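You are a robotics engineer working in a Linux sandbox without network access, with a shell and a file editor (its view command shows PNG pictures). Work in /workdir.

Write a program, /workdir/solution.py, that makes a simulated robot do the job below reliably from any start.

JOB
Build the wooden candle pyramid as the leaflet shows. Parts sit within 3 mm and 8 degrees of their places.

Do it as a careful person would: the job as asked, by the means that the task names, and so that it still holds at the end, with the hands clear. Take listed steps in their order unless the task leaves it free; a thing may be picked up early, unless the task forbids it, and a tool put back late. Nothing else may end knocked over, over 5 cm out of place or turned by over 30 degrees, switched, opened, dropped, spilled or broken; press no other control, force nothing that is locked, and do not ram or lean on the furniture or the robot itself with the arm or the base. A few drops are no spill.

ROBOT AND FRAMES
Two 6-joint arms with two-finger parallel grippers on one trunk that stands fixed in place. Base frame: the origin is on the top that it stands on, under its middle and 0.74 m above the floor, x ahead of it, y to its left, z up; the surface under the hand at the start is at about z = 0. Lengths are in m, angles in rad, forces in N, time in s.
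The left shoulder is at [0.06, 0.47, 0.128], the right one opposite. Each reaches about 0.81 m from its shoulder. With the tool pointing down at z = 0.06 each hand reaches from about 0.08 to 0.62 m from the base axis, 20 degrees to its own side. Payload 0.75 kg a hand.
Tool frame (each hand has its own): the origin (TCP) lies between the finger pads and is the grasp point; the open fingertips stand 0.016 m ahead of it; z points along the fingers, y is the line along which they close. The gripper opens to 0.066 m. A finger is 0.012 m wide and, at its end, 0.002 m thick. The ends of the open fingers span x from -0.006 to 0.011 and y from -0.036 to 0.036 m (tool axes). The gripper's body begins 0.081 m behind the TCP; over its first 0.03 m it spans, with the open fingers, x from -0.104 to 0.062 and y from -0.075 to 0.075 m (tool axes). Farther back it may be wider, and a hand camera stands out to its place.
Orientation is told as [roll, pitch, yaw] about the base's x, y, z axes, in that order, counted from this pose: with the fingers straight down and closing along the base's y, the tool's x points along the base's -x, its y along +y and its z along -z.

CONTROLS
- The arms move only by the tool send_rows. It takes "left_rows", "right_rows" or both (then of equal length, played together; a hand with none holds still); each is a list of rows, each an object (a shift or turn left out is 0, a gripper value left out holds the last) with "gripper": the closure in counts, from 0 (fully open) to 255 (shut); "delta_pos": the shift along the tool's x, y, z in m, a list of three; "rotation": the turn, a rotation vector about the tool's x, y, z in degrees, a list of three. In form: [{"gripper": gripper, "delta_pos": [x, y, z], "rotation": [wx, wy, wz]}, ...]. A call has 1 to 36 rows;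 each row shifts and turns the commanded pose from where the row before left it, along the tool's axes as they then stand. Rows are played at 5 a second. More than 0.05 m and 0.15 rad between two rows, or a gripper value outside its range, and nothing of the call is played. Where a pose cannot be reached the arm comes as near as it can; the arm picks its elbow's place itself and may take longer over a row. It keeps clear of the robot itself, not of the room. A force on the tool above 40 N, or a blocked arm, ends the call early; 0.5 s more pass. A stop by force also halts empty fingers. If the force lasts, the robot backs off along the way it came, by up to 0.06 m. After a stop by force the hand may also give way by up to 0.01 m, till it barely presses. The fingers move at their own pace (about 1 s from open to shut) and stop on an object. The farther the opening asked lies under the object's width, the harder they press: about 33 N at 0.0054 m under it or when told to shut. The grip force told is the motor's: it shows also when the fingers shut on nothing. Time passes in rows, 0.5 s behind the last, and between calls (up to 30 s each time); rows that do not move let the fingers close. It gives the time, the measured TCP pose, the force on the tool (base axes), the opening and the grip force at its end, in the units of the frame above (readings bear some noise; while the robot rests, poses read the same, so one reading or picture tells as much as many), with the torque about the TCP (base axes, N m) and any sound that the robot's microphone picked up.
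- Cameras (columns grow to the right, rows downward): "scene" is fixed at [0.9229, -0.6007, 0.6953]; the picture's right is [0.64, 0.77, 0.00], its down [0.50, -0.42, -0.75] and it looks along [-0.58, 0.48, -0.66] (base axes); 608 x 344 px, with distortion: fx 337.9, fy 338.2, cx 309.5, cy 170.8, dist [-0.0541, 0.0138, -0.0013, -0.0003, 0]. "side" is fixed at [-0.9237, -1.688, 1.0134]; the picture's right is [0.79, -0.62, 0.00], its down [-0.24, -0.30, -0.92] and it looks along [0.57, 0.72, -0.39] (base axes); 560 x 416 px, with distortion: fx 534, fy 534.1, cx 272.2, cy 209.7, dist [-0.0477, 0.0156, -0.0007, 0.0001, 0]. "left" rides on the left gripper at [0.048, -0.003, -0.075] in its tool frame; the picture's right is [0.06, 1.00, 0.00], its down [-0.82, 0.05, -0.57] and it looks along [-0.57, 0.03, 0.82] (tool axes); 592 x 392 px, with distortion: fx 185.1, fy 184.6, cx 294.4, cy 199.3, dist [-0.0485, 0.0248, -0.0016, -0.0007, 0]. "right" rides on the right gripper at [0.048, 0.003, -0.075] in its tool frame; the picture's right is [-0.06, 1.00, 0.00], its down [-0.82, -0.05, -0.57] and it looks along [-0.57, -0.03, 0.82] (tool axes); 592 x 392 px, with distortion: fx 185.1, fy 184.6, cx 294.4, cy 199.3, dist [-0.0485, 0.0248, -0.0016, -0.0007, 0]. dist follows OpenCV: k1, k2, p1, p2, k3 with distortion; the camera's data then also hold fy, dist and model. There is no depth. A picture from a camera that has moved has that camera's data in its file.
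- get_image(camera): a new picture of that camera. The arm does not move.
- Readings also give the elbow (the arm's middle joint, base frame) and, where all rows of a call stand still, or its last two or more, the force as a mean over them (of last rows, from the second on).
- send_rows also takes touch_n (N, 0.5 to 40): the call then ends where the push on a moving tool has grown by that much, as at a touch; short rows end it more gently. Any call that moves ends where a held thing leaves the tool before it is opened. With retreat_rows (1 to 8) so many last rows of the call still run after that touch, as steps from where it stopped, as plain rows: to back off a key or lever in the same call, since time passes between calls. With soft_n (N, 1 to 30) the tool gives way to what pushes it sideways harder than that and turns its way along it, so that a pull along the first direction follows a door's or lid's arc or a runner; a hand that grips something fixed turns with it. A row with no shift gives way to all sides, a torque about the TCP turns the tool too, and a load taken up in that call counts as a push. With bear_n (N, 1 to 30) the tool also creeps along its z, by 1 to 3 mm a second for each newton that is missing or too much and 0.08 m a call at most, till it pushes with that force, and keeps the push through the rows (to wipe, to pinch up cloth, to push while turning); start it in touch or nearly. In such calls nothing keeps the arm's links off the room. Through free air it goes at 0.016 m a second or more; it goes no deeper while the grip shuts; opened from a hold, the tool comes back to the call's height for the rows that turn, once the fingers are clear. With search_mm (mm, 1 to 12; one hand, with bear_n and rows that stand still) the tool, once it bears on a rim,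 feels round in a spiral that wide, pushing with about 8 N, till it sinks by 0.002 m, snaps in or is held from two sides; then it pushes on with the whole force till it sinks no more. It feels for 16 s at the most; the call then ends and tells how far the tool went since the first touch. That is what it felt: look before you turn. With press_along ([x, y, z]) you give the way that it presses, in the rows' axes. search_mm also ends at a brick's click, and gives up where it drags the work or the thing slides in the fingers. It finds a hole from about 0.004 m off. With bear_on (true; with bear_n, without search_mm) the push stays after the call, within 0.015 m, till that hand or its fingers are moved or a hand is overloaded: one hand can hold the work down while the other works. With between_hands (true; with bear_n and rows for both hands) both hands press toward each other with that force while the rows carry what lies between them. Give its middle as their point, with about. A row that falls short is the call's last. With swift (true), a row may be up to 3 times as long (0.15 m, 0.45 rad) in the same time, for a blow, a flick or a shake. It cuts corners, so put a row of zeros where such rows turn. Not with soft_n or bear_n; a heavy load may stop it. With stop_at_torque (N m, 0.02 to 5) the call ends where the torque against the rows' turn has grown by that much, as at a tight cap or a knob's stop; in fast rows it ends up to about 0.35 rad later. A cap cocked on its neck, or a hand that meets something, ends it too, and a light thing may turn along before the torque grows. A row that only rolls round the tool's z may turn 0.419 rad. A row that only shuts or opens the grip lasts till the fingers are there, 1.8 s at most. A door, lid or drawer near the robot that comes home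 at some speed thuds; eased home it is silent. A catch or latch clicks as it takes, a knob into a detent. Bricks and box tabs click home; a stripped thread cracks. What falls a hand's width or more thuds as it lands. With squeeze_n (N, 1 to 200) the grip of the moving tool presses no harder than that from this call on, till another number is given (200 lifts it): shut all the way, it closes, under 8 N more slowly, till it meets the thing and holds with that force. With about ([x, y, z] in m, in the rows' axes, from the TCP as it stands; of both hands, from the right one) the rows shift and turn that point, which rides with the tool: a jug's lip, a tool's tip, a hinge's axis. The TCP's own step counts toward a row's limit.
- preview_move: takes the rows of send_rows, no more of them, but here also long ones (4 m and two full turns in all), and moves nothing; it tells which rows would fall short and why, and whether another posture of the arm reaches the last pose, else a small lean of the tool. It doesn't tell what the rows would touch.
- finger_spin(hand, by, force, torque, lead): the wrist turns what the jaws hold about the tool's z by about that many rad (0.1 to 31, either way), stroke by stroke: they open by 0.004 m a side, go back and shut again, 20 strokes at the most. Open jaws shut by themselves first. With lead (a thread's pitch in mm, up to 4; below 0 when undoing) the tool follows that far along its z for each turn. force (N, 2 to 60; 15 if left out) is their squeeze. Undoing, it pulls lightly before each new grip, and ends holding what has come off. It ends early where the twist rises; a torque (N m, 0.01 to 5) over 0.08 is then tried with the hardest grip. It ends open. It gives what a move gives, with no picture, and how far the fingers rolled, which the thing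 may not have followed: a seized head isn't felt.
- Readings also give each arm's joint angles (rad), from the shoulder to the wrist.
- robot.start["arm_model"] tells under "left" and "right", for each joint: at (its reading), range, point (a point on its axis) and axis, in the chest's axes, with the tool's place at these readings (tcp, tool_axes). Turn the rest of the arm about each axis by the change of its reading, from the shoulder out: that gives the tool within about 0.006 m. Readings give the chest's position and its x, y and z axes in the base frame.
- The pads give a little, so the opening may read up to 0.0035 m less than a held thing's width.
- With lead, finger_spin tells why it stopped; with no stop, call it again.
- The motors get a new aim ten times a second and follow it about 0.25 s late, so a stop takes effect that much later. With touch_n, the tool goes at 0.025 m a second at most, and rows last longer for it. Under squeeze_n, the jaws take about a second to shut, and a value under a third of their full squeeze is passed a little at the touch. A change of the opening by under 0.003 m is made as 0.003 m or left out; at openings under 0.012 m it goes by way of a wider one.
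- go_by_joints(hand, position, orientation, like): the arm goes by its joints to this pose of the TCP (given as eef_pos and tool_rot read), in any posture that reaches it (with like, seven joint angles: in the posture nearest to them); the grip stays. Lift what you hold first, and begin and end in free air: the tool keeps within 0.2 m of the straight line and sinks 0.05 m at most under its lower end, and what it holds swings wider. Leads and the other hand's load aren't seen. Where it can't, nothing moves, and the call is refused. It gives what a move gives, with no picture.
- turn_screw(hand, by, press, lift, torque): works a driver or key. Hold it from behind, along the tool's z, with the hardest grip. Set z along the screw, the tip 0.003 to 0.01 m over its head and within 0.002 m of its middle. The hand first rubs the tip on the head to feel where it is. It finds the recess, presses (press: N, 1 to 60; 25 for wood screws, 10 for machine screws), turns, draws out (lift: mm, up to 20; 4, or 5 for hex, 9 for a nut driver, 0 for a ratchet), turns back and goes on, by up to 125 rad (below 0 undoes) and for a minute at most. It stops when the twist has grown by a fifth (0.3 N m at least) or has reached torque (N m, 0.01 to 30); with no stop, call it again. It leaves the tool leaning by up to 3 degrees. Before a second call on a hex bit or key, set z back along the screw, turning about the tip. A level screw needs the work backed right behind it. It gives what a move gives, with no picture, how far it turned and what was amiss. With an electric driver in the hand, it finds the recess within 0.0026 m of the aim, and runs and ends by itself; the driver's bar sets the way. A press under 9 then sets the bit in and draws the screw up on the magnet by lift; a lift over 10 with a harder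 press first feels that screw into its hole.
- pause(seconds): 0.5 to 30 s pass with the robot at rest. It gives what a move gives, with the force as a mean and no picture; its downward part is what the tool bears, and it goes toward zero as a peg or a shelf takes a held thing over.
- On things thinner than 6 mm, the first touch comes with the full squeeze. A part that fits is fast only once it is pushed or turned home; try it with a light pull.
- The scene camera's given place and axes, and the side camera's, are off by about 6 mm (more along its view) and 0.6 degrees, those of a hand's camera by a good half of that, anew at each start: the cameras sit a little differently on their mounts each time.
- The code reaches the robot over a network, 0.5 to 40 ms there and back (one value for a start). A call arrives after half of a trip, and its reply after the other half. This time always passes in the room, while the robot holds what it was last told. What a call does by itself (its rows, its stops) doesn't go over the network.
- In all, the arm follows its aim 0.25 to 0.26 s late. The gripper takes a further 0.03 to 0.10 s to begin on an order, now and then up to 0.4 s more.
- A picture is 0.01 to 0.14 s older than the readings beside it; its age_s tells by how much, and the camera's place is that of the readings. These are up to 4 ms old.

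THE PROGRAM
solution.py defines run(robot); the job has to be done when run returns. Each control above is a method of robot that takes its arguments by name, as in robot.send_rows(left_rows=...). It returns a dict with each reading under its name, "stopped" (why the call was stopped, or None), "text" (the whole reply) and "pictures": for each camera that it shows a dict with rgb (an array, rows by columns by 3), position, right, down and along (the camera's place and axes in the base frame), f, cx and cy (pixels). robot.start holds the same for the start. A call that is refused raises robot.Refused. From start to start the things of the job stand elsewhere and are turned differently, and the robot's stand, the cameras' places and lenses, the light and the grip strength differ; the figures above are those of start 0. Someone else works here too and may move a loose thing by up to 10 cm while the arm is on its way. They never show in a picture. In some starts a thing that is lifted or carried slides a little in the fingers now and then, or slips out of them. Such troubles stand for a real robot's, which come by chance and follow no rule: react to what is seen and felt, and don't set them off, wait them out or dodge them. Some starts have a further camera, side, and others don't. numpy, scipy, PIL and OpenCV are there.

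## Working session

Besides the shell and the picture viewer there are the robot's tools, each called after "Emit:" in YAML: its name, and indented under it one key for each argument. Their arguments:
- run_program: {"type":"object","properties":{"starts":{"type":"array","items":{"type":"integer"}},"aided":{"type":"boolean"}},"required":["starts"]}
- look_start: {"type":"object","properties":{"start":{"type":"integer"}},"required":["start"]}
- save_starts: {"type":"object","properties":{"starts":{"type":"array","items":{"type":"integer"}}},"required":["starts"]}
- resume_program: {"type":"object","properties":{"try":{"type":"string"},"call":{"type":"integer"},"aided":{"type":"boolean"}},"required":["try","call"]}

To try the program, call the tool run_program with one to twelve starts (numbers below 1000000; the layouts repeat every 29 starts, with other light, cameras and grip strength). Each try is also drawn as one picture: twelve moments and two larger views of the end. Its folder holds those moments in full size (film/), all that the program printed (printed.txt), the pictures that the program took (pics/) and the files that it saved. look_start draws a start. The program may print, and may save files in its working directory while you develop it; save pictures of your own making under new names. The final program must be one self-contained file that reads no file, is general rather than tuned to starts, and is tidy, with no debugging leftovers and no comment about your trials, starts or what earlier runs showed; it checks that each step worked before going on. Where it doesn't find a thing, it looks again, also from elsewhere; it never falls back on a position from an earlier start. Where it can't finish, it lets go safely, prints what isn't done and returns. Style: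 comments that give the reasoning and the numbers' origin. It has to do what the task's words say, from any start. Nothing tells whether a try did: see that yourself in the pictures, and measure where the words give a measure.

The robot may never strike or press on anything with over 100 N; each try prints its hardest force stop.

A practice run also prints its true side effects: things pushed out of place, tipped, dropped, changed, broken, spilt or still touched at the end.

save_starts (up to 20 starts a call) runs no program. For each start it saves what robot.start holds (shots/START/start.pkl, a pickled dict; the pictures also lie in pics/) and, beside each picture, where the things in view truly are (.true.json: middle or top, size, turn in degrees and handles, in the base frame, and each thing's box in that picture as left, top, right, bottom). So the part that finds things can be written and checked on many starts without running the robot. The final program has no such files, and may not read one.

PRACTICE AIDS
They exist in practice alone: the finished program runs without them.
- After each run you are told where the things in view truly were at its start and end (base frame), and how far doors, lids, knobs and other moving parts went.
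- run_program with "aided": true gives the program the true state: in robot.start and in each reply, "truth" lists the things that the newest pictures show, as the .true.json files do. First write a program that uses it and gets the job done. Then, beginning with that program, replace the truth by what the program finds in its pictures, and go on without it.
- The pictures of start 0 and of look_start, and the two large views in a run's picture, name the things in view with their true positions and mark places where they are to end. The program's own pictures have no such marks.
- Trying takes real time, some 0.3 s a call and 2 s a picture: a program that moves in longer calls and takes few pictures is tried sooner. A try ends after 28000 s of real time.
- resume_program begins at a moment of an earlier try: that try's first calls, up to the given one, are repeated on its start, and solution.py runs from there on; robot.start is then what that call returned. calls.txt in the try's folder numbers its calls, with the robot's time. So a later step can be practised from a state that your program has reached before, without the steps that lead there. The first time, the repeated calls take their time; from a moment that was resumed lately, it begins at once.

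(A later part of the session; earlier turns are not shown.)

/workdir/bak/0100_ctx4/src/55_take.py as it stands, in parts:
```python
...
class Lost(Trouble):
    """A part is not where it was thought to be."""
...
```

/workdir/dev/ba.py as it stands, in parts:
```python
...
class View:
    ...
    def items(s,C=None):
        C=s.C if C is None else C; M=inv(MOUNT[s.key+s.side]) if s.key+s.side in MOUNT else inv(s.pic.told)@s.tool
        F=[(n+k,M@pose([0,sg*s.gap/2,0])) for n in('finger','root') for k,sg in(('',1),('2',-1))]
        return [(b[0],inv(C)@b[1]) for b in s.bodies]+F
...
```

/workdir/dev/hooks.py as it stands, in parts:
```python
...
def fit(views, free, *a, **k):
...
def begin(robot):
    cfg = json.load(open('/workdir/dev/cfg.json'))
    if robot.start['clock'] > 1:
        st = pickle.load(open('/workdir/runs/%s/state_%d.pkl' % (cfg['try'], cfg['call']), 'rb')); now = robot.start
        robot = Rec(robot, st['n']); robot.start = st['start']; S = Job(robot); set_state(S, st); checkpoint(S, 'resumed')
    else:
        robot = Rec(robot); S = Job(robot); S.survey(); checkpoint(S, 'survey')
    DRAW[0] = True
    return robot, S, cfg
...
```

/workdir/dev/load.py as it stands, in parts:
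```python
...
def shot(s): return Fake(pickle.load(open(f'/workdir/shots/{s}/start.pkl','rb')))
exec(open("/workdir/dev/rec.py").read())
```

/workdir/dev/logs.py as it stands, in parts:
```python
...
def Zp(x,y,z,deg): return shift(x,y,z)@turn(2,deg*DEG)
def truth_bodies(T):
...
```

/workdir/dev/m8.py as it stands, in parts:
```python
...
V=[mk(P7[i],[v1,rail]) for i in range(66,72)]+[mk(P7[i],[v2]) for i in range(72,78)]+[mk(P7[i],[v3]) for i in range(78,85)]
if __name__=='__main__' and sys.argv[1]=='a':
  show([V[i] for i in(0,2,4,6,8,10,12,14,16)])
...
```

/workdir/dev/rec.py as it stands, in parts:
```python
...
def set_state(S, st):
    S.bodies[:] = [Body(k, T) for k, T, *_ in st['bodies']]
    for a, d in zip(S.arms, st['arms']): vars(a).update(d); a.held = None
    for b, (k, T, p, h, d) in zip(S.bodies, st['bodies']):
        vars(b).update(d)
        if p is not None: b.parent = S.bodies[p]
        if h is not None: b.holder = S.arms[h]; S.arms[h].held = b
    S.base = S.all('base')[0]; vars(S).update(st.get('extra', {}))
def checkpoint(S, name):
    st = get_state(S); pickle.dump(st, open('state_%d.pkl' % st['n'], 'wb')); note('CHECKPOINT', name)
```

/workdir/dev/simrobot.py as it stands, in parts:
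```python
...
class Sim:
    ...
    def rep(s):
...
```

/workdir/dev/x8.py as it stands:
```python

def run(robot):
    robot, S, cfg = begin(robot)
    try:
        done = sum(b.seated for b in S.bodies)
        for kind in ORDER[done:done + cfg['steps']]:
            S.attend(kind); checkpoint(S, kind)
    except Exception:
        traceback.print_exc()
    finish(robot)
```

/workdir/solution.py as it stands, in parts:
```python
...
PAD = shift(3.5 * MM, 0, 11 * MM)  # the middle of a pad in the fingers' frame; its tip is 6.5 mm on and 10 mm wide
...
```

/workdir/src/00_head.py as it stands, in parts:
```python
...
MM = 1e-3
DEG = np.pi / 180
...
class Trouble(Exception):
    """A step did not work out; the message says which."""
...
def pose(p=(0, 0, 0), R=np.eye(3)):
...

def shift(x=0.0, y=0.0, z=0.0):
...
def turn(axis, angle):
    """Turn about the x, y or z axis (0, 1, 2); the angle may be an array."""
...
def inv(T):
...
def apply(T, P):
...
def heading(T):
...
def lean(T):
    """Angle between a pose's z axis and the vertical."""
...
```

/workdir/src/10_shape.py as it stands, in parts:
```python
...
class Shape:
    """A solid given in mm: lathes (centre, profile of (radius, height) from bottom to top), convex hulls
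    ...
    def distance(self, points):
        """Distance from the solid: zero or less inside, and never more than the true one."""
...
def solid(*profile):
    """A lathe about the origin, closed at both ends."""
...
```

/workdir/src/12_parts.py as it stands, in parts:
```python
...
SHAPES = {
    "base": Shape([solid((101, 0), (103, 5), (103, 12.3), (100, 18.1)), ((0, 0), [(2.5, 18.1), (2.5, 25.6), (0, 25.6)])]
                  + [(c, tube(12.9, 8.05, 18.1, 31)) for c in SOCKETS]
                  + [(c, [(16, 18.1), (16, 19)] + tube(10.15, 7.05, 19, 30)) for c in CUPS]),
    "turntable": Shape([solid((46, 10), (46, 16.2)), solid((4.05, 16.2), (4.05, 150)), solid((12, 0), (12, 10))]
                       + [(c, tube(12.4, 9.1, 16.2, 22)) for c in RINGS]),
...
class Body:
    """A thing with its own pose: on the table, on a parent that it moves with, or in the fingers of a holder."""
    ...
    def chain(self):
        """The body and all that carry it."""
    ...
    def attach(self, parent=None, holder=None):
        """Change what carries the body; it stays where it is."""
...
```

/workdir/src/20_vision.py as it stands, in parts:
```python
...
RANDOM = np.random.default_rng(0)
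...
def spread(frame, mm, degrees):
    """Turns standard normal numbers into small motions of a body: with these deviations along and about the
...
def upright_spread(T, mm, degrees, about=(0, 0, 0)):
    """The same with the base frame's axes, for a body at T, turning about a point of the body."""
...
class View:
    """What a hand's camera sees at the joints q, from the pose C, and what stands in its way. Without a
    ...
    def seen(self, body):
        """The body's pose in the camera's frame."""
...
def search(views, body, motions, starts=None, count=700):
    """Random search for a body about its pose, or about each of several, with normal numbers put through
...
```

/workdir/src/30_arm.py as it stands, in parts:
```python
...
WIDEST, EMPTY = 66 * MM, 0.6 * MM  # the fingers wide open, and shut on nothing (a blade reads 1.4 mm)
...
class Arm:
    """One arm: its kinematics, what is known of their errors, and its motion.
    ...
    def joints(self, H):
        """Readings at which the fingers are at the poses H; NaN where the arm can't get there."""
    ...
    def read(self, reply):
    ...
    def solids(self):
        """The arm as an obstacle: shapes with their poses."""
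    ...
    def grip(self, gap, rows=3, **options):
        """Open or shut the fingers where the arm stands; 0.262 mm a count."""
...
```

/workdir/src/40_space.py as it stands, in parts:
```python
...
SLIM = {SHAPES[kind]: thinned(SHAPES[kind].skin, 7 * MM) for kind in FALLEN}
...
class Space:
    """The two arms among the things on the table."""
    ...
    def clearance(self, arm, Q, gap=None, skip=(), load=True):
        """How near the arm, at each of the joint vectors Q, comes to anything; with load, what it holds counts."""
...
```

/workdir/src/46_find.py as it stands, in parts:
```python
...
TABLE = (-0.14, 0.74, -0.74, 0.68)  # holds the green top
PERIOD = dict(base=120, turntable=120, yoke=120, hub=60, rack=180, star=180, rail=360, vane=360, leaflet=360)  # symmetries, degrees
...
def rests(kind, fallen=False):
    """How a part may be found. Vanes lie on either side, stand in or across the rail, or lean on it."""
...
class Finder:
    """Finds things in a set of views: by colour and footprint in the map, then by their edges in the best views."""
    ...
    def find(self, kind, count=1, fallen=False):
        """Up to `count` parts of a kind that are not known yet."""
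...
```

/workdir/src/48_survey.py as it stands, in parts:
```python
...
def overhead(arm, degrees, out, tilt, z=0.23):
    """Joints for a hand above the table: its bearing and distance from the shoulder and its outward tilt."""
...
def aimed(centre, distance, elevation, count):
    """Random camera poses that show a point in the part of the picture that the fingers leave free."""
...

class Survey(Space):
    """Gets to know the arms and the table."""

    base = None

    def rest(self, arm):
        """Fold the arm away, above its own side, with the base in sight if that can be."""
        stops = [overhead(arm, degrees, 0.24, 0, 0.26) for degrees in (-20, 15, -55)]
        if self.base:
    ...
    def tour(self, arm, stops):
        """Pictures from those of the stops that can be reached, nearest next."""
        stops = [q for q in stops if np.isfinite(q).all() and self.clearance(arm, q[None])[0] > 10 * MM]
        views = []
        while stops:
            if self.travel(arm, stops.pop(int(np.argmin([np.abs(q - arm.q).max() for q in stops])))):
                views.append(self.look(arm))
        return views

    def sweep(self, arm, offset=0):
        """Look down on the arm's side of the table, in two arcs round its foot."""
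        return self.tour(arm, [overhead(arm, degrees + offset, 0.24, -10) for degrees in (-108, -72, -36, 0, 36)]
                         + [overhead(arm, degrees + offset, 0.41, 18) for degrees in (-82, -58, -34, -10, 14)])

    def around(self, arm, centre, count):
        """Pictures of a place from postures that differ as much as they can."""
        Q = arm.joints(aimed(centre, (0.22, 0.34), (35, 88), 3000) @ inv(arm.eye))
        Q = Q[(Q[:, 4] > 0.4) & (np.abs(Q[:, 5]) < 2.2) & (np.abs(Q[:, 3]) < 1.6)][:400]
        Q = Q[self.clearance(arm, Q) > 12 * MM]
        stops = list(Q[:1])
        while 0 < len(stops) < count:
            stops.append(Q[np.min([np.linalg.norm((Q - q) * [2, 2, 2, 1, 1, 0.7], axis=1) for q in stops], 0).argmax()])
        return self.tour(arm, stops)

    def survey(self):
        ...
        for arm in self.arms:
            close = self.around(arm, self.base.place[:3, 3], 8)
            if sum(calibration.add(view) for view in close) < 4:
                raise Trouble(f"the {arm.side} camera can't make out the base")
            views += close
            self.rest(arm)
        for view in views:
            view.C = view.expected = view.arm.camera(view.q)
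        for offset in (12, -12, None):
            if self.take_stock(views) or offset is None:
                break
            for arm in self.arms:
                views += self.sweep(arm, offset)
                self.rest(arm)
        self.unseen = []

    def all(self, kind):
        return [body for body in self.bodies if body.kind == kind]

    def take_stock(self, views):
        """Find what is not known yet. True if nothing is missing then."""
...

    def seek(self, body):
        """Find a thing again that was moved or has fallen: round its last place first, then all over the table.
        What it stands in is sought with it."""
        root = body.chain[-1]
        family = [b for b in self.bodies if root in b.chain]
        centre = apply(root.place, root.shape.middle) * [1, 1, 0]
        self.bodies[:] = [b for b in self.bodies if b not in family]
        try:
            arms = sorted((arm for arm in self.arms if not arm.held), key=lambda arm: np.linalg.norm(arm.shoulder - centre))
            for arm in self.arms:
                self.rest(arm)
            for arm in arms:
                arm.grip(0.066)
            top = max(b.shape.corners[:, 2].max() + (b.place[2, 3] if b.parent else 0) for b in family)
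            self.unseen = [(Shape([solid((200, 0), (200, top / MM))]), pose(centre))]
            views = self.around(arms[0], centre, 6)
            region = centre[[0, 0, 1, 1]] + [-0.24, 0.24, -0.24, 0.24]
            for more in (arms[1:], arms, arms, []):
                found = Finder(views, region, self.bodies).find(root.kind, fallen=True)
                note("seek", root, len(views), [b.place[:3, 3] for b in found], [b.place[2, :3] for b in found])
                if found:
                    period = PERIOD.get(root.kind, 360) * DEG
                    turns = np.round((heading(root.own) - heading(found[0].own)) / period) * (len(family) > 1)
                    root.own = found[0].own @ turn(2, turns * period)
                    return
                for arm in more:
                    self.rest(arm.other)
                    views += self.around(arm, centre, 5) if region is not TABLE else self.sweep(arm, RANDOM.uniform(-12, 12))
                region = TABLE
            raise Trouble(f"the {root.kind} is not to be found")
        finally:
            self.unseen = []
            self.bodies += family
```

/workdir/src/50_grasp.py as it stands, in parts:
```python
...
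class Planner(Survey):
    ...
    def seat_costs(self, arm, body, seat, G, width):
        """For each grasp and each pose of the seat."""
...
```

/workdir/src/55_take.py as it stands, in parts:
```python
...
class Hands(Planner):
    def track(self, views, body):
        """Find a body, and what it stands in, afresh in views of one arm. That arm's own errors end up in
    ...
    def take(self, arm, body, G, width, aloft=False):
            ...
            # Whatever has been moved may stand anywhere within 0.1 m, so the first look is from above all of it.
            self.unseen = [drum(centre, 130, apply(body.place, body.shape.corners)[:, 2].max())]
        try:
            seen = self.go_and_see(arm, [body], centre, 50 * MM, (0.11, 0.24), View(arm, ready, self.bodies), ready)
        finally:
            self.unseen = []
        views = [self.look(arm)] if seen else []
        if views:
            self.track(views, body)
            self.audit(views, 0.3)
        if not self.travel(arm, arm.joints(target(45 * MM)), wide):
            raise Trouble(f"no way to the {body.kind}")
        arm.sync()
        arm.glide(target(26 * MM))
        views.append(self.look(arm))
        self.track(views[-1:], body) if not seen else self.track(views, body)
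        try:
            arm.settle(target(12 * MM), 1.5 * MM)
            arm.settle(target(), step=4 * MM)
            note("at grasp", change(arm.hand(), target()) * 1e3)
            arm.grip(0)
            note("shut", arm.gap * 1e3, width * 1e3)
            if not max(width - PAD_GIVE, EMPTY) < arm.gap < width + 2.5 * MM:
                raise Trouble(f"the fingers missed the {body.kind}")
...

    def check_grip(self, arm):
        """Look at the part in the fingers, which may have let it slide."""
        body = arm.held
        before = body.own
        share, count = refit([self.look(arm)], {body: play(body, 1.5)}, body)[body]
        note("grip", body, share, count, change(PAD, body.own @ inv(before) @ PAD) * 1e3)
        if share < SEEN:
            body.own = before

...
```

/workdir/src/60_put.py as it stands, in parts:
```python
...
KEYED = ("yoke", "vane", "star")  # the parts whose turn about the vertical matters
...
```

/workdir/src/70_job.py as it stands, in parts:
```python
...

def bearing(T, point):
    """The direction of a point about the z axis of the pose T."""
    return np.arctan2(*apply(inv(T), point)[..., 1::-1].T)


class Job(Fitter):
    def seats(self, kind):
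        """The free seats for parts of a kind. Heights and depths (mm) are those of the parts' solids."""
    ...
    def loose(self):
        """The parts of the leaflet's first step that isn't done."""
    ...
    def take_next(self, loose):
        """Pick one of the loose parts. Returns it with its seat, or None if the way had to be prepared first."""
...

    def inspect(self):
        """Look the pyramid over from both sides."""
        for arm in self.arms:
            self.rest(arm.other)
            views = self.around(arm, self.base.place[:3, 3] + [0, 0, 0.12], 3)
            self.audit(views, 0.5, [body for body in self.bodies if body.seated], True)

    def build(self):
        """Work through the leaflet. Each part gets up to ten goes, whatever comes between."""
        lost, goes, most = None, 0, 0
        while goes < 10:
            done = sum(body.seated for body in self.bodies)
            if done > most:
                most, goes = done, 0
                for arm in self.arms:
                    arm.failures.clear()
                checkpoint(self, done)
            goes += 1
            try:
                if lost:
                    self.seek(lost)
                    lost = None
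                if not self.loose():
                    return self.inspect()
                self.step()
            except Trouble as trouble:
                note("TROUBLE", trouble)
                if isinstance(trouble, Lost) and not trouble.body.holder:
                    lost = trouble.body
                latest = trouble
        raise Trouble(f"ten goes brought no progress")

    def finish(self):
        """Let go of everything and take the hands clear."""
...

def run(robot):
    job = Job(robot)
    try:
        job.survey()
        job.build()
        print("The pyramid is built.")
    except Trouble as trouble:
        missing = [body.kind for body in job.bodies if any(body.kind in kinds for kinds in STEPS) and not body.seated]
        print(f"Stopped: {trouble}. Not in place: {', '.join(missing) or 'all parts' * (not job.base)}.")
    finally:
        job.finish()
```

```bash
cd /workdir && cat > /tmp/ed.py <<'E'
def sub(p,a,b,n=1):
    p='/workdir/'+p; s=open(p).read(); assert s.count(a)>=1,(p,a); open(p,'w').write(s.replace(a,b) if n==0 else s.replace(a,b,n))
def between(p,a,b,new):
    p='/workdir/'+p; s=open(p).read(); i=s.index(a); j=s.index(b,i) if b else len(s); open(p,'w').write(s[:i]+new+s[j:])
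def app(p,t): open('/workdir/'+p,'a').write(t)
E
python3 - <<'E'
exec(open('/tmp/ed.py').read())
sub('src/55_take.py','self.track(views[-1:], body) if not seen else self.track(views, body)','self.track(views, body)')
app('src/46_find.py','''

SEEN = 0.25  # share of its edges found: 0.35 to 0.75 on a thing that is there, about 0.1 on one that isn't


def play(body, scale=1.0):
    """How far a body may be from where it is thought to be: in the fingers, in its seat, or on the table."""
    if body.holder:
        return spread(inv(body.own) @ PAD, (1.2, 0.25, 1.2), (0.7, 2, 0.7)) * scale
    yaw = min(4, np.degrees(3 * MM / body.shape.radius)) if body.kind in PERIOD else 0.01
    if body.parent:
        tilt = 0.4 if body.kind in ("turntable", "yoke") else 1
        return spread(np.eye(4), 0.4, (tilt, tilt, yaw if body.kind != "vane" else 1)) * scale
    if body.kind == "vane" or lean(body.own) > 0.1:
        return upright_spread(body.own, 2, 2, body.shape.middle) * scale
    return upright_spread(body.own, (2, 2, 1.5), (0.5, 0.5, yaw)) * scale


class Memory:
    """Keeps the poses of some bodies and cameras, to go back to them."""

    def __init__(self, bodies, views):
        self.bodies, self.views = {body: body.own for body in bodies}, {view: view.C for view in views}

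    def restore(self):
        for body, own in self.bodies.items():
            body.own = own
        for view, C in self.views.items():
            view.C = C


def refit(views, free, body, afresh=True):
    """Like fit, but one body, which may have slid, is also sought more widely if asked or if it shows badly."""
    start, found = body.own, fit(views, free)
    if afresh or found[body][0] < SEEN + 0.1:
        near, body.own = Memory(free, views), start
        search(views, body, play(body, 3.5))
        again = fit(views, free)
        if again[body][0] > found[body][0] + 0.05:
            return again
        near.restore()
    return found
''')
between('src/48_survey.py','    def seek(self, body):',None,'''    def audit(self, views, reach, bodies=None):
        """See that the things within reach of these views are still where they were."""
        near = [b for b in bodies or self.bodies if not (b.holder or b.excused or b.kind == "leaflet")
                and min(np.linalg.norm(apply(view.seen(b), b.shape.middle)) for view in views) < reach] if views else []
        if near:
            memory = Memory(near, views)
            found = fit(views, {body: play(body) for body in near})
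            note("audit", " ".join("%s %.2f/%d" % (b.kind[:3], s, n) for b, (s, n) in found.items() if n > 10))
            memory.restore()
            for body, (share, count) in found.items():
                if share < SEEN - 0.05 and count > 25:
                    raise Lost(body)

    def confirm(self, views, body):
        """Whether a body is where it is thought to be. A wheel may have turned there, with all that is on it."""
        riders = [b for b in self.bodies if b.parent is body and b.seated]
        free = {body: play(body, 2), **{b: play(b, 0.1) for b in riders}}
        start, results = Memory(free, views), []
        for degrees in range(-180, 180, 6) if body.seated and body.kind in ("turntable", "hub") else [0]:
            body.own = body.own @ turn(2, degrees * DEG)
            found = fit(views, free)
            shares, counts_ = np.array(list(found.values())).T
            results.append((shares @ counts_ / max(counts_.sum(), 1) - 1e-4 * abs(degrees), found[body], body.own))
            start.restore()
        _, (share, count), own = max(results, key=lambda result: result[0])
        note("confirm", body, share, count)
        if share > SEEN + 0.08 and count > 20:
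            body.own = own
            return True
        return False
''')
sub('src/48_survey.py','''class Survey(Space):''','''def drum(centre, radius, top):
    """A solid that stands for a part of the table not known at present (radius in mm)."""
    return Shape([solid((radius, 0), (radius, top / MM))]), pose(centre * [1, 1, 0])


class Survey(Space):''')
sub('src/48_survey.py','''    def around(self, arm, centre, count):
        """Pictures of a place from postures that differ as much as they can."""
        Q = arm.joints(aimed(centre, (0.22, 0.34), (35, 88), 3000) @ inv(arm.eye))''','''    def around(self, arm, centre, count, distance=(0.22, 0.34), elevation=(35, 88)):
        """Pictures of a place from postures that differ as much as they can."""
        Q = arm.joints(aimed(centre, distance, elevation, 3000) @ inv(arm.eye))''')
between('src/48_survey.py','        for offset in (12, -12, None):','    def all(self','''        # What is missed may have been moved between the pictures, so each new round uses its own alone.
        for offset in (12, -12, 6, -6):
            if self.take_stock(views):
                self.unseen = []
                return
            views = self.sweeps(offset)
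        raise Trouble("not all parts are to be found")

''')
sub('src/48_survey.py','''        views = []
        for arm in self.arms:
            views += self.sweep(arm)
            self.rest(arm)
        place =''','''        views = self.sweeps()
        place =''')
between('src/48_survey.py','    def sweep(self','    def around','''    def sweeps(self, offset=0):
        """Each arm looks down on its side of the table, in two arcs round its foot."""
        views = []
        for arm in self.arms:
            if not arm.held:
                self.rest(arm.other)
                views += self.tour(arm, [overhead(arm, degrees + offset, 0.24, -10) for degrees in (-108, -72, -36, 0, 36)]
                                   + [overhead(arm, degrees + offset, 0.41, 18) for degrees in (-82, -58, -34, -10, 14)])
                self.rest(arm)
        return views

''')
sub('src/70_job.py','''    def inspect(self):''','''    def seek(self, body):
        """Find a thing again that was moved or has fallen; what it stands in may have gone with it."""
        root = body.chain[-1]
        centre = apply(body.place, body.shape.middle) * [1, 1, 0.5 * bool(body.parent)]
        top = max(b.shape.radius * 2 if b is root else apply(b.place, b.shape.corners)[:, 2].max() for b in self.bodies if root in b.chain)
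        top = min(top, 0.16 if root is not self.base else 0.25)
        for arm in self.arms:
            self.clear(arm, body)
        arms = sorted((arm for arm in self.arms if not arm.held), key=lambda arm: np.linalg.norm(arm.shoulder - centre))
        self.unseen = [drum(centre, 200, top)]
        try:
            views = self.around(arms[0], centre, 6, (0.22 + top / 2, 0.32 + top / 2))
            gone = next((link for link in body.chain[::-1] if not self.confirm(views, link)), None)
            body.excused = gone is None
            if gone and not self.dropped_in(gone, views):
                self.relocate(gone, views, arms, centre)
        finally:
            self.unseen = []

    def clear(self, arm, lost):
        """Take an arm to its rest, whatever the lost body's last pose."""
        self.bodies.remove(lost)
        try:
            self.rest(arm)
            if not arm.held:
                arm.grip(WIDEST)
        finally:
            self.bodies.append(lost)

    def dropped_in(self, body, views):
        """Whether a part that fell has landed in a seat of its own."""
        if body.seated or body not in self.loose():
            return False
        before = body.own, body.parent
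        for seat in self.seats(body.kind):
            for T in seat.poses if body.kind in KEYED else seat.poses[:1]:
                body.own, body.parent, body.seated = T, seat.parent, True
                if self.confirm(views, body):
                    return True
        (body.own, body.parent), body.seated = before, False
        return False

    def relocate(self, body, views, arms, centre):
        """Search round the body's last place first, with more and more pictures, then all over the table."""
        body.attach()
        body.seated = False
        known = [b for b in self.bodies if body not in b.chain]
        region = centre[[0, 0, 1, 1]] + [-0.24, 0.24, -0.24, 0.24]
        for attempt in range(4):
            if attempt == 1:
                self.rest(arms[-1].other)
                views += self.around(arms[-1], centre, 6)
            elif attempt:
                views, region = views + self.sweeps(RANDOM.uniform(-12, 12)), TABLE
            for view in views:
                view.bodies = known
            for found in Finder(views, region, known).find(body.kind, fallen=True):
                note("found", body, attempt, found.place[:3, 3], found.place[2, :3])
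                period = PERIOD.get(body.kind, 360) * DEG
                turns = np.round((heading(body.own) - heading(found.own)) / period) * (len(known) < len(self.bodies) - 1)
                body.own = found.own @ turn(2, turns * period)
                return
        raise Trouble(f"the {body.kind} is not to be found")

    def inspect(self):''')
sub('src/70_job.py','''[0, 0, 0.12], 3)
            self.audit(views, 0.5, [body for body in self.bodies if body.seated], True)''','''[0, 0, 0.12], 3, (0.24, 0.34), (15, 60))
            self.audit(views, 0.5, [body for body in self.bodies if body.seated])''')
sub('src/70_job.py','''

def bearing(''','''EASY = 2.2  # a vane's slot that costs more lies at the edge of the arm's reach; it is better turned nearer


def bearing(''')
sub('src/70_job.py','''                latest = trouble
        raise Trouble(f"ten''','''        raise Trouble("ten''')
sub('dev/rec.py',"note('CHECKPOINT', name)","note('CHECKPOINT', name)\n    if name >= LIMIT[0]: raise Done()")
app('dev/rec.py','''class Done(BaseException): pass
LIMIT = [99]
''')
sub('dev/rec.py',"vars(b).update(d)\n","vars(b).update(d)\n")
sub('dev/hooks.py',"checkpoint(S, 'resumed')","checkpoint(S, -1)"); sub('dev/hooks.py',"checkpoint(S, 'survey')","checkpoint(S, 0)")
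open('/workdir/dev/x8.py','w').write('''
def run(robot):
    try:
        robot, S, cfg = begin(robot)
        LIMIT[0] = sum(b.seated for b in S.bodies) + cfg['steps']
        if cfg.get('lost'):
            b = S.all(cfg['lost'])[0]; S.seek(b)
        S.build(); note('BUILT'); S.finish()
    except Done: pass
    except Exception:
        note('CRASH', traceback.format_exc()[-900:]); print(traceback.format_exc()[-300:])
    finish(REC[0])
''')
E
cat > dev/dry.py <<'E'
exec(open('/workdir/dev/logs.py').read()); exec(open('/workdir/dev/simrobot.py').read())
EV=[]
def note(*a):
    if a[0] in('pick','meet','turn','TROUBLE','insert'): EV.append(a)
def checkpoint(*a): pass
for cls,name in((Hands,'track'),(Hands,'check_grip'),(Insertion,'sight'),(Survey,'audit')): setattr(cls,name,lambda *a,**k:None)
Space.look=lambda s,arm:View(arm,arm.q,s.bodies)
Arm.order=lambda s,q,way:q+0
_take=Hands.take
def take(s,arm,body,G,width,aloft=False):
    s.robot.width[arm.side]=width-0.001; return _take(s,arm,body,G,width,aloft)
Hands.take=take
_send=Sim.send_rows
def send(s,**kw):
    r=_send(s,**kw)
    for sd in s.gap:
        if s.gap[sd]==0: s.gap[sd]=s.width[sd]
    return s.rep()
Sim.send_rows=send
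def world(n):
    r=Sim(n); r.width={}; S=Job(r); T=r.start['truth']; B=truth_bodies(T); S.bodies[:]=B; S.base=S.all('base')[0]
    bx,by=S.base.own[:2,3]; B=S.bodies
    V=[t for t in T if t['name']=='wooden vane']
    B.append(Body('leaflet',shift(bx+0.20,by,0)))
    def spot(r,lo,hi):
        while 1:
            p=RANDOM.uniform(lo,hi)
            if all(np.hypot(*(apply(b.place,b.shape.middle)[:2]-p))>b.shape.radius*0.9+r for b in B if b.kind!='leaflet') and min(np.hypot(*(p-a.shoulder[:2])) for a in S.arms)>0.16 and np.hypot(*p)>.17: return p
    for t in V: B.append(Body('vane',Zp(*t['centre'][:2],0,t['yaw'])@rests('vane')[RANDOM.integers(2)]))
    while len(S.all('vane'))<6: B.append(Body('vane',Zp(*spot(.055,(0,-.5),(.5,-.1)),0,RANDOM.uniform(0,360))@rests('vane')[RANDOM.integers(2)]))
    h=Body('holder',shift(*spot(.035,(.1,.12),(.45,.45)),0)); B+=[h,Body('star',shift(z=.0043)@turn(2,RANDOM.uniform(0,6)),h)]
    return S
if __name__=='__main__' and len(sys.argv)>1:
  for n in map(int,sys.argv[1:]):
    S=world(n); EV.clear(); t=time.time(); res='ok'
    try:
        for a in S.arms: S.rest(a)
        S.build(); S.finish()
    except Trouble as e: res='FAIL '+str(e)
    s=''
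    for e in EV:
        s+={'pick':lambda:' %s:%s'%(e[1].kind[:3],e[2][0])+('D' if e[5]>60 else ''),'meet':lambda:'>','turn':lambda:' TURN%d%s'%(e[2],e[3][0]),'TROUBLE':lambda:' [%s]'%e[1],'insert':lambda:'%.1f'%e[3]}[e[0]]()
    print(n,res,'%ds'%(time.time()-t),'rows',S.robot.rows,s,flush=True)
E
./cfg x 0 99; timeout 500 python3 dev/dry.py 7 5 2>&1 | tail -20 | cut -c1-900
```

```text
7 FAIL ten goes brought no progress 199s rows 132  tur:l [there is no place to put the turntable down] [there is no place to put the turntable down] [there is no place to put the turntable down] [there is no place to put the turntable down] [there is no place to put the turntable down] [there is no place to put the turntable down] [there is no place to put the turntable down] [there is no place to put the turntable down] [there is no place to put the turntable down] [there is no place to put the turntable down]
5 FAIL ten goes brought no progress 70s rows 4727  tur:l0.8 bel:l1.5 sno:l1.2 tre:l1.1 pil:l1.1 pil:l1.0 pil:l0.7 can:r0.9 can:l0.9 can:l0.9 yok:r0.7 hub:rD0.7 van:r>1.7 van:r> [no way to the vane]>1.8 TURN-52r van:r>2.5 van:r [no way to the vane] van:r TURN56r van:r TURN-56r van:r van:r van:r van:r van:r
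```

```bash
cd /workdir && ./save ctx5b && cat > /tmp/d1.py <<'E'
import sys; sys.argv=sys.argv[:1]
exec(open('/workdir/dev/dry.py').read())
import glob
for f in sorted(glob.glob('/workdir/runs/012_start*/state_81.pkl')):
    st=pickle.load(open(f,'rb')); print(f[-28:],[(k,T[:2,3].round(3),round(np.degrees(heading(T)))) for k,T,*_ in st['bodies'] if k in('base','leaflet','rail','holder')])
S=world(7)
for a in S.arms: S.rest(a)
S.take_next(S.loose()); a=S.arms[0]; b=a.held
print('clear',S.clearance(a,a.q[None]),S.clearance(a,a.q[None],load=False))
skin=apply(b.place,SLIM[b.shape])
for sh,T in S.solids(a): 
    d=sh.distance(apply(inv(T),skin)).min()
    if d<0.02: print(d,T[:3,3],[k for k,v in SHAPES.items() if v is sh])
seat,=S.seats('turntable'); print(S.seat_costs(a,b,seat,b.own[None],a.width))
E
timeout 300 python3 /tmp/d1.py
```

```text
runs/012_start3/state_81.pkl [('base', array([0.37, 0.02]), -3), ('leaflet', array([0.51, 0.09]), 0), ('rail', array([ 0.41, -0.25]), 0), ('holder', array([0.35, 0.18]), 0)]
runs/012_start4/state_81.pkl [('base', array([0.19, 0.03]), 110), ('leaflet', array([0.49, 0.08]), 0), ('rail', array([ 0.36, -0.25]), 0), ('holder', array([0.28, 0.22]), 0)]
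runs/012_start7/state_81.pkl [('base', array([0.26, 0.03]), 2), ('leaflet', array([0.44, 0.08]), 0), ('rail', array([ 0.31, -0.25]), 0), ('holder', array([0.33, 0.18]), 0)]
clear [-0.01] [0.01]
-0.005508309284306817 [0.06 0.47 0.  ] []
[[0.62 0.61 0.63 1.27 1.52 2.13 2.12 1.51 1.26]]
```

```bash
cd /workdir && wc -l src/*.py dev/*.py && cat src/00_head.py src/10_shape.py
```

```text
    86 src/00_head.py
   171 src/10_shape.py
    92 src/12_parts.py
   265 src/20_vision.py
   188 src/30_arm.py
   164 src/40_space.py
    78 src/45_calibrate.py
   210 src/46_find.py
   164 src/48_survey.py
   193 src/50_grasp.py
   158 src/55_take.py
   138 src/60_put.py
   216 src/70_job.py
    12 dev/an.py
   147 dev/ba.py
    13 dev/dbg.py
    43 dev/dry.py
    12 dev/geo0.py
   109 dev/geom.py
    29 dev/hooks.py
    24 dev/kin.py
     8 dev/load.py
    36 dev/logs.py
    20 dev/m1.py
    19 dev/m2.py
    22 dev/m3.py
    18 dev/m4.py
    37 dev/m5.py
    20 dev/m6.py
    28 dev/m7.py
    66 dev/m8.py
    64 dev/pmodels.py
    50 dev/rec.py
    13 dev/scene17.py
    21 dev/simrobot.py
    46 dev/x0.py
    11 dev/x1.py
    28 dev/x10.py
    37 dev/x2.py
    35 dev/x3.py
    24 dev/x4.py
    23 dev/x5.py
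    39 dev/x6.py
    10 dev/x7.py
    12 dev/x8.py
    22 dev/x9.py
    53 dev/xlib.py
  3274 total
"""Builds the wooden candle pyramid with two soft arms and their hand cameras."""
import os

for _pool in ("OPENBLAS_NUM_THREADS", "OMP_NUM_THREADS"):
    os.environ.setdefault(_pool, "1")  # the matrices here are small; threads only cost time

import cv2
import numpy as np
from scipy.spatial import ConvexHull, cKDTree
from scipy.spatial.transform import Rotation

cv2.setNumThreads(1)
MM = 1e-3
DEG = np.pi / 180
UP = np.array([0.0, 0.0, 1.0])


class Trouble(Exception):
    """A step did not work out; the message says which."""


class Lost(Trouble):
    """A thing has been moved or has slipped from the fingers."""

    def __init__(self, body):
        super().__init__(f"the {body.kind} is not where it was")
        self.body = body


# ---------------------------------------------------------------------------- poses (4 x 4)

def pose(p=(0, 0, 0), R=np.eye(3)):
    p, R = np.asarray(p, float), np.asarray(R, float)
    T = np.zeros(np.broadcast_shapes(p.shape[:-1], R.shape[:-2]) + (4, 4))
    T[..., :3, :3], T[..., :3, 3], T[..., 3, 3] = R, p, 1
    return T


def shift(x=0.0, y=0.0, z=0.0):
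    return pose(np.stack(np.broadcast_arrays(x, y, z), -1))


def turn(axis, angle):
    """Turn about the x, y or z axis (0, 1, 2); the angle may be an array."""
    T = pose(np.zeros(np.shape(angle) + (3,)))
    i, j = (axis + 1) % 3, (axis + 2) % 3
    T[..., i, i] = T[..., j, j] = np.cos(angle)
    T[..., j, i] = np.sin(angle)
    T[..., i, j] = -T[..., j, i]
    return T


def inv(T):
    R = np.swapaxes(T[..., :3, :3], -1, -2)
    return pose(-(R @ T[..., :3, 3:])[..., 0], R)


def apply(T, P):
    return P @ np.swapaxes(T[..., :3, :3], -1, -2) + (T[:3, 3] if T.ndim == 2 else T[..., None, :3, 3])


def unit(v):
    return v / np.maximum(np.linalg.norm(v, axis=-1, keepdims=True), 1e-12)


def motion(d):
    """The pose for six numbers: a shift and a rotation vector."""
    d = np.asarray(d, float)
    return pose(d[..., :3], Rotation.from_rotvec(d[..., 3:]).as_matrix())


def change(A, B):
    """The six numbers that lead from pose A to pose B, in A's axes."""
    D = inv(A) @ B
    return np.concatenate([D[..., :3, 3], Rotation.from_matrix(D[..., :3, :3]).as_rotvec()], -1)


def heading(T):
    return np.arctan2(T[1, 0], T[0, 0])


def lean(T):
    """Angle between a pose's z axis and the vertical."""
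    return np.arccos(np.clip(T[..., 2, 2], -1, 1))


# ---------------------------------------------------------------------------- solids

class Shape:
    """A solid given in mm: lathes (centre, profile of (radius, height) from bottom to top), convex hulls
    (their corners) and marks (outlines of holes in level faces). It knows its edges, what it hides from an
    eye, and how far points are from it."""

    STEP = 2.5   # mm between edge points
    CELL = 0.5   # mm, grid of the lathes' distance tables
    PAD = 30.0   # mm by which these tables reach beyond the lathe

    def __init__(self, lathes=(), hulls=(), marks=()):
        self.rows, self.cones, self.flanks = [], [], []
        self.tables, self.planes, self.pieces = [], [], []  # pieces: points all over each convex piece
        for centre, profile in lathes:
            self.add_lathe(centre, np.array(profile, float))
        first = len(self.rows)
        for corners in hulls:
            self.add_hull(np.array(corners, float))
        for k, line in enumerate(self.rows[first:], first):  # an edge is none where another piece covers one of its faces
            at, step = line[:, :3], 0.4 * (line[:, 6:9] - line[:, 9:12])
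            self.rows[k] = line[(self.distance((at + step) * MM) > 0) & (self.distance((at - step) * MM) > 0)]
        for outline in marks:
            for a, b in zip(np.array(outline, float), np.roll(outline, 1, 0)):
                self.add_line(a, b, UP, UP, mark=True)
        rows = np.vstack(self.rows)
        self.points, self.tangents, self.normal1, self.normal2 = rows[:, :3] * MM, rows[:, 3:6], rows[:, 6:9], rows[:, 9:12]
        self.crease = ((self.normal1 * self.normal2).sum(1) < 0.72) | (rows[:, 12] > 0)  # over 44 degrees shows
        self.cones = np.reshape(self.cones, (-1, 6)) * MM
        self.flanks = np.reshape(self.flanks, (-1, 7)) * [MM, MM, MM, MM, 1, 1, 1]
        self.middle = (self.points.min(0) + self.points.max(0)) / 2
        self.radius = np.linalg.norm(self.points - self.middle, axis=1).max() + 2 * MM
        self.surface = np.vstack([self.points, *self.pieces])
        self.corners = np.array(np.meshgrid(*zip(self.surface.min(0), self.surface.max(0)))).reshape(3, -1).T
        self.skin = thinned(self.surface, 5 * MM)

    def add_line(self, a, b, normal1, normal2, mark=False):
        n = max(1, round(np.linalg.norm(b - a) / self.STEP))
        along = (np.arange(n)[:, None] + 0.5) / n
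        self.rows.append(np.c_[a + along * (b - a), np.tile(np.r_[unit(b - a), normal1, normal2, mark], (n, 1))])

    def add_lathe(self, centre, profile):
        sides = np.diff(profile, axis=0)
        normals = np.vstack([[0, 1], unit(sides[:, ::-1] * [1, -1]), [0, 1]])
        for i, (r, z) in enumerate(profile):
            if r > 0.3:
                n = int(np.clip(2 * np.pi * r / self.STEP, 16, 110))
                angle = (np.arange(n) + 0.5 * (i % 2)) * 2 * np.pi / n
                c, s, one = np.cos(angle), np.sin(angle), np.ones(n)
                faces = [np.c_[m[0] * c, m[0] * s, m[1] * one] for m in normals[i:i + 2]]
                self.rows.append(np.c_[centre[0] + r * c, centre[1] + r * s, z * one, -s, c, 0 * c, faces[0], faces[1], 0 * c])
        for start, side, normal in zip(profile, sides, normals[1:]):
            self.cones.append([*centre, *start, *(start + side)])
            n = max(1, round(np.linalg.norm(side) / self.STEP)) if normal[0] > 0.05 else 0
            rings = np.linspace(start, start + side, 2 + int(np.linalg.norm(side) / 3))
            self.pieces.append(np.vstack([level(centre + circle(r, 3 + int(2 * r)), z) for r, z in rings]) * MM)
            self.flanks += [[*centre, *(start + (k + 0.5) / n * side), *normal, way] for k in range(n) for way in (-1, 1)]
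        low = profile[:, 1].min() - self.PAD
        cells = np.round((np.vstack([[0, profile[0, 1]], profile, [0, profile[-1, 1]]]) - [0, low]) / self.CELL).astype(np.int32)
        free = np.ones(cells.max(0)[::-1] + int(self.PAD / self.CELL), np.uint8)
        cv2.fillPoly(free, [cells], 0)
        self.tables.append((np.r_[centre, low] * MM, cv2.distanceTransform(free, cv2.DIST_L2, 5) * self.CELL * MM))

    def add_hull(self, corners):
        hull = ConvexHull(corners)
        n = 1 + min(30, int(np.ptp(corners, axis=0).max() / 3))
        shares = np.array([(i, j, n - i - j) for i in range(n + 1) for j in range(n + 1 - i)]) / n
        self.pieces.append(thinned(np.vstack([corners, *(shares @ corners[hull.simplices])]) * MM, 2 * MM))
        planes = np.array([p for i, p in enumerate(hull.equations) if not np.isclose(hull.equations[:i], p, atol=2e-3).all(1).any()])
        self.planes.append(planes * [1, 1, 1, MM])
        on = np.abs(corners @ planes[:, :3].T + planes[:, 3]) < 0.02
        for i in range(len(corners)):
            for j in range(i):
                shared = planes[on[i] & on[j], :3]
                if len(shared) > 1:
                    self.add_line(corners[i], corners[j], shared[0], shared[1])

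    def edges(self, eye):
        """Edge points that face the eye: places, directions, outward normals, and which are outlines."""
        sight = eye - self.points
        front1, front2 = (sight * self.normal1).sum(1) > 0, (sight * self.normal2).sum(1) > 0
        outline = front1 != front2
        shown = outline | (self.crease & front1)
        x, y, r, z, nr, nz, way = self.flanks.T  # a lathe's flank shows where the sight line grazes it
        graze = (nr * r - nz * (eye[2] - z)) / (nr * np.hypot(eye[0] - x, eye[1] - y) + 1e-12)
        angle = np.arctan2(eye[1] - y, eye[0] - x) + way * np.arccos(np.clip(graze, -1, 1))
        c, s, keep = np.cos(angle), np.sin(angle), np.abs(graze) < 1
        return (np.vstack([self.points[shown], np.c_[x + r * c, y + r * s, z][keep]]),
                np.vstack([self.tangents[shown], np.c_[-nz * c, -nz * s, nr][keep]]),
                np.vstack([unit(self.normal1 + self.normal2)[shown], np.c_[nr * c, nr * s, nz][keep]]),
                np.r_[outline[shown], np.ones(keep.sum(), bool)])

    def hides(self, eye, points):
        """Which points lie behind the solid (by over 0.8 mm, so that its own edges still show)."""
        hidden = np.zeros(len(points), bool)
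        far = np.linalg.norm(points - eye, axis=1)
        rays, middle = (points - eye) / far[:, None], self.middle - eye
        along = rays @ middle
        near = (middle @ middle - along ** 2 < self.radius ** 2) & (along - self.radius < far)
        if not near.any():
            return hidden
        rays, far = rays[near], far[near, None] - 0.8 * MM
        hit = np.zeros(len(rays), bool)
        dx, dy, dz = rays.T[:, :, None]
        with np.errstate(all="ignore"):
            level = self.cones[:, 3] == self.cones[:, 5]
            x, y, r0, z0, r1, z1 = self.cones[level].T
            t = (z0 - eye[2]) / dz
            r = np.hypot(eye[0] - x + t * dx, eye[1] - y + t * dy)
            hit |= ((t > 0) & (t < far) & ((r - r0) * (r - r1) < 0)).any(1)
            x, y, r0, z0, r1, z1 = self.cones[~level].T
            ox, oy, slope = eye[0] - x, eye[1] - y, (r1 - r0) / (z1 - z0)
            r = r0 + slope * (eye[2] - z0)
            a, b = dx * dx + dy * dy - (slope * dz) ** 2, ox * dx + oy * dy - r * slope * dz
            root = np.sqrt(b * b - a * (ox * ox + oy * oy - r * r))
            for t in ((-b - root) / a, (-b + root) / a):
                z = eye[2] + t * dz
                hit |= ((t > 0) & (t < far) & ((z - z0) * (z - z1) < 0)).any(1)
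            for planes in self.planes:
                rate = rays @ planes[:, :3].T
                t = -(planes[:, :3] @ eye + planes[:, 3] + 0.02 * MM) / rate
                enter, leave = np.where(rate < 0, t, 0).max(1), np.where(rate >= 0, t, 9).min(1)
                hit |= (enter < leave) & (enter < far[:, 0])
        hidden[near] = hit
        return hidden

    def distance(self, points):
        """Distance from the solid: zero or less inside, and never more than the true one."""
        best = np.full(len(points), np.inf)
        for origin, table in self.tables:
            p = (points - origin) / (self.CELL * MM)
            cell = np.stack([p[:, 2], np.hypot(p[:, 0], p[:, 1])])
            inside = np.clip(np.round(cell), 0, np.array(table.shape)[:, None] - 1).astype(int)
            beyond = np.hypot(*(cell - inside)) * self.CELL * MM
            best = np.minimum(best, np.hypot(table[inside[0], inside[1]], beyond))
        for planes in self.planes:
            best = np.minimum(best, (points @ planes[:, :3].T + planes[:, 3]).max(1))
        return best


def thinned(points, spacing):
    """The first point in each cell of a grid."""
    return points[np.unique(np.floor(points / spacing), axis=0, return_index=True)[1]]


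def circle(radius, count, first=0.0):
    angles = first + np.arange(count) * 2 * np.pi / count
    return np.c_[radius * np.cos(angles), radius * np.sin(angles)]


def prism(outline, z0, z1):
    return np.array([(x, y, z) for z in (z0, z1) for x, y in outline], float)


def rectangle(x0, x1, y0, y1):
    return [(x0, y0), (x1, y0), (x1, y1), (x0, y1)]


def level(outline, z):
    return np.array([(x, y, z) for x, y in outline], float)


def tube(outer, inner, bottom, top):
    return [(outer, bottom), (outer, top), (inner, top), (inner, bottom + 0.1), (0, bottom + 0.1)]


def solid(*profile):
    """A lathe about the origin, closed at both ends."""
    return (0, 0), [(0, profile[0][1]), *profile, (0, profile[-1][1])]
```

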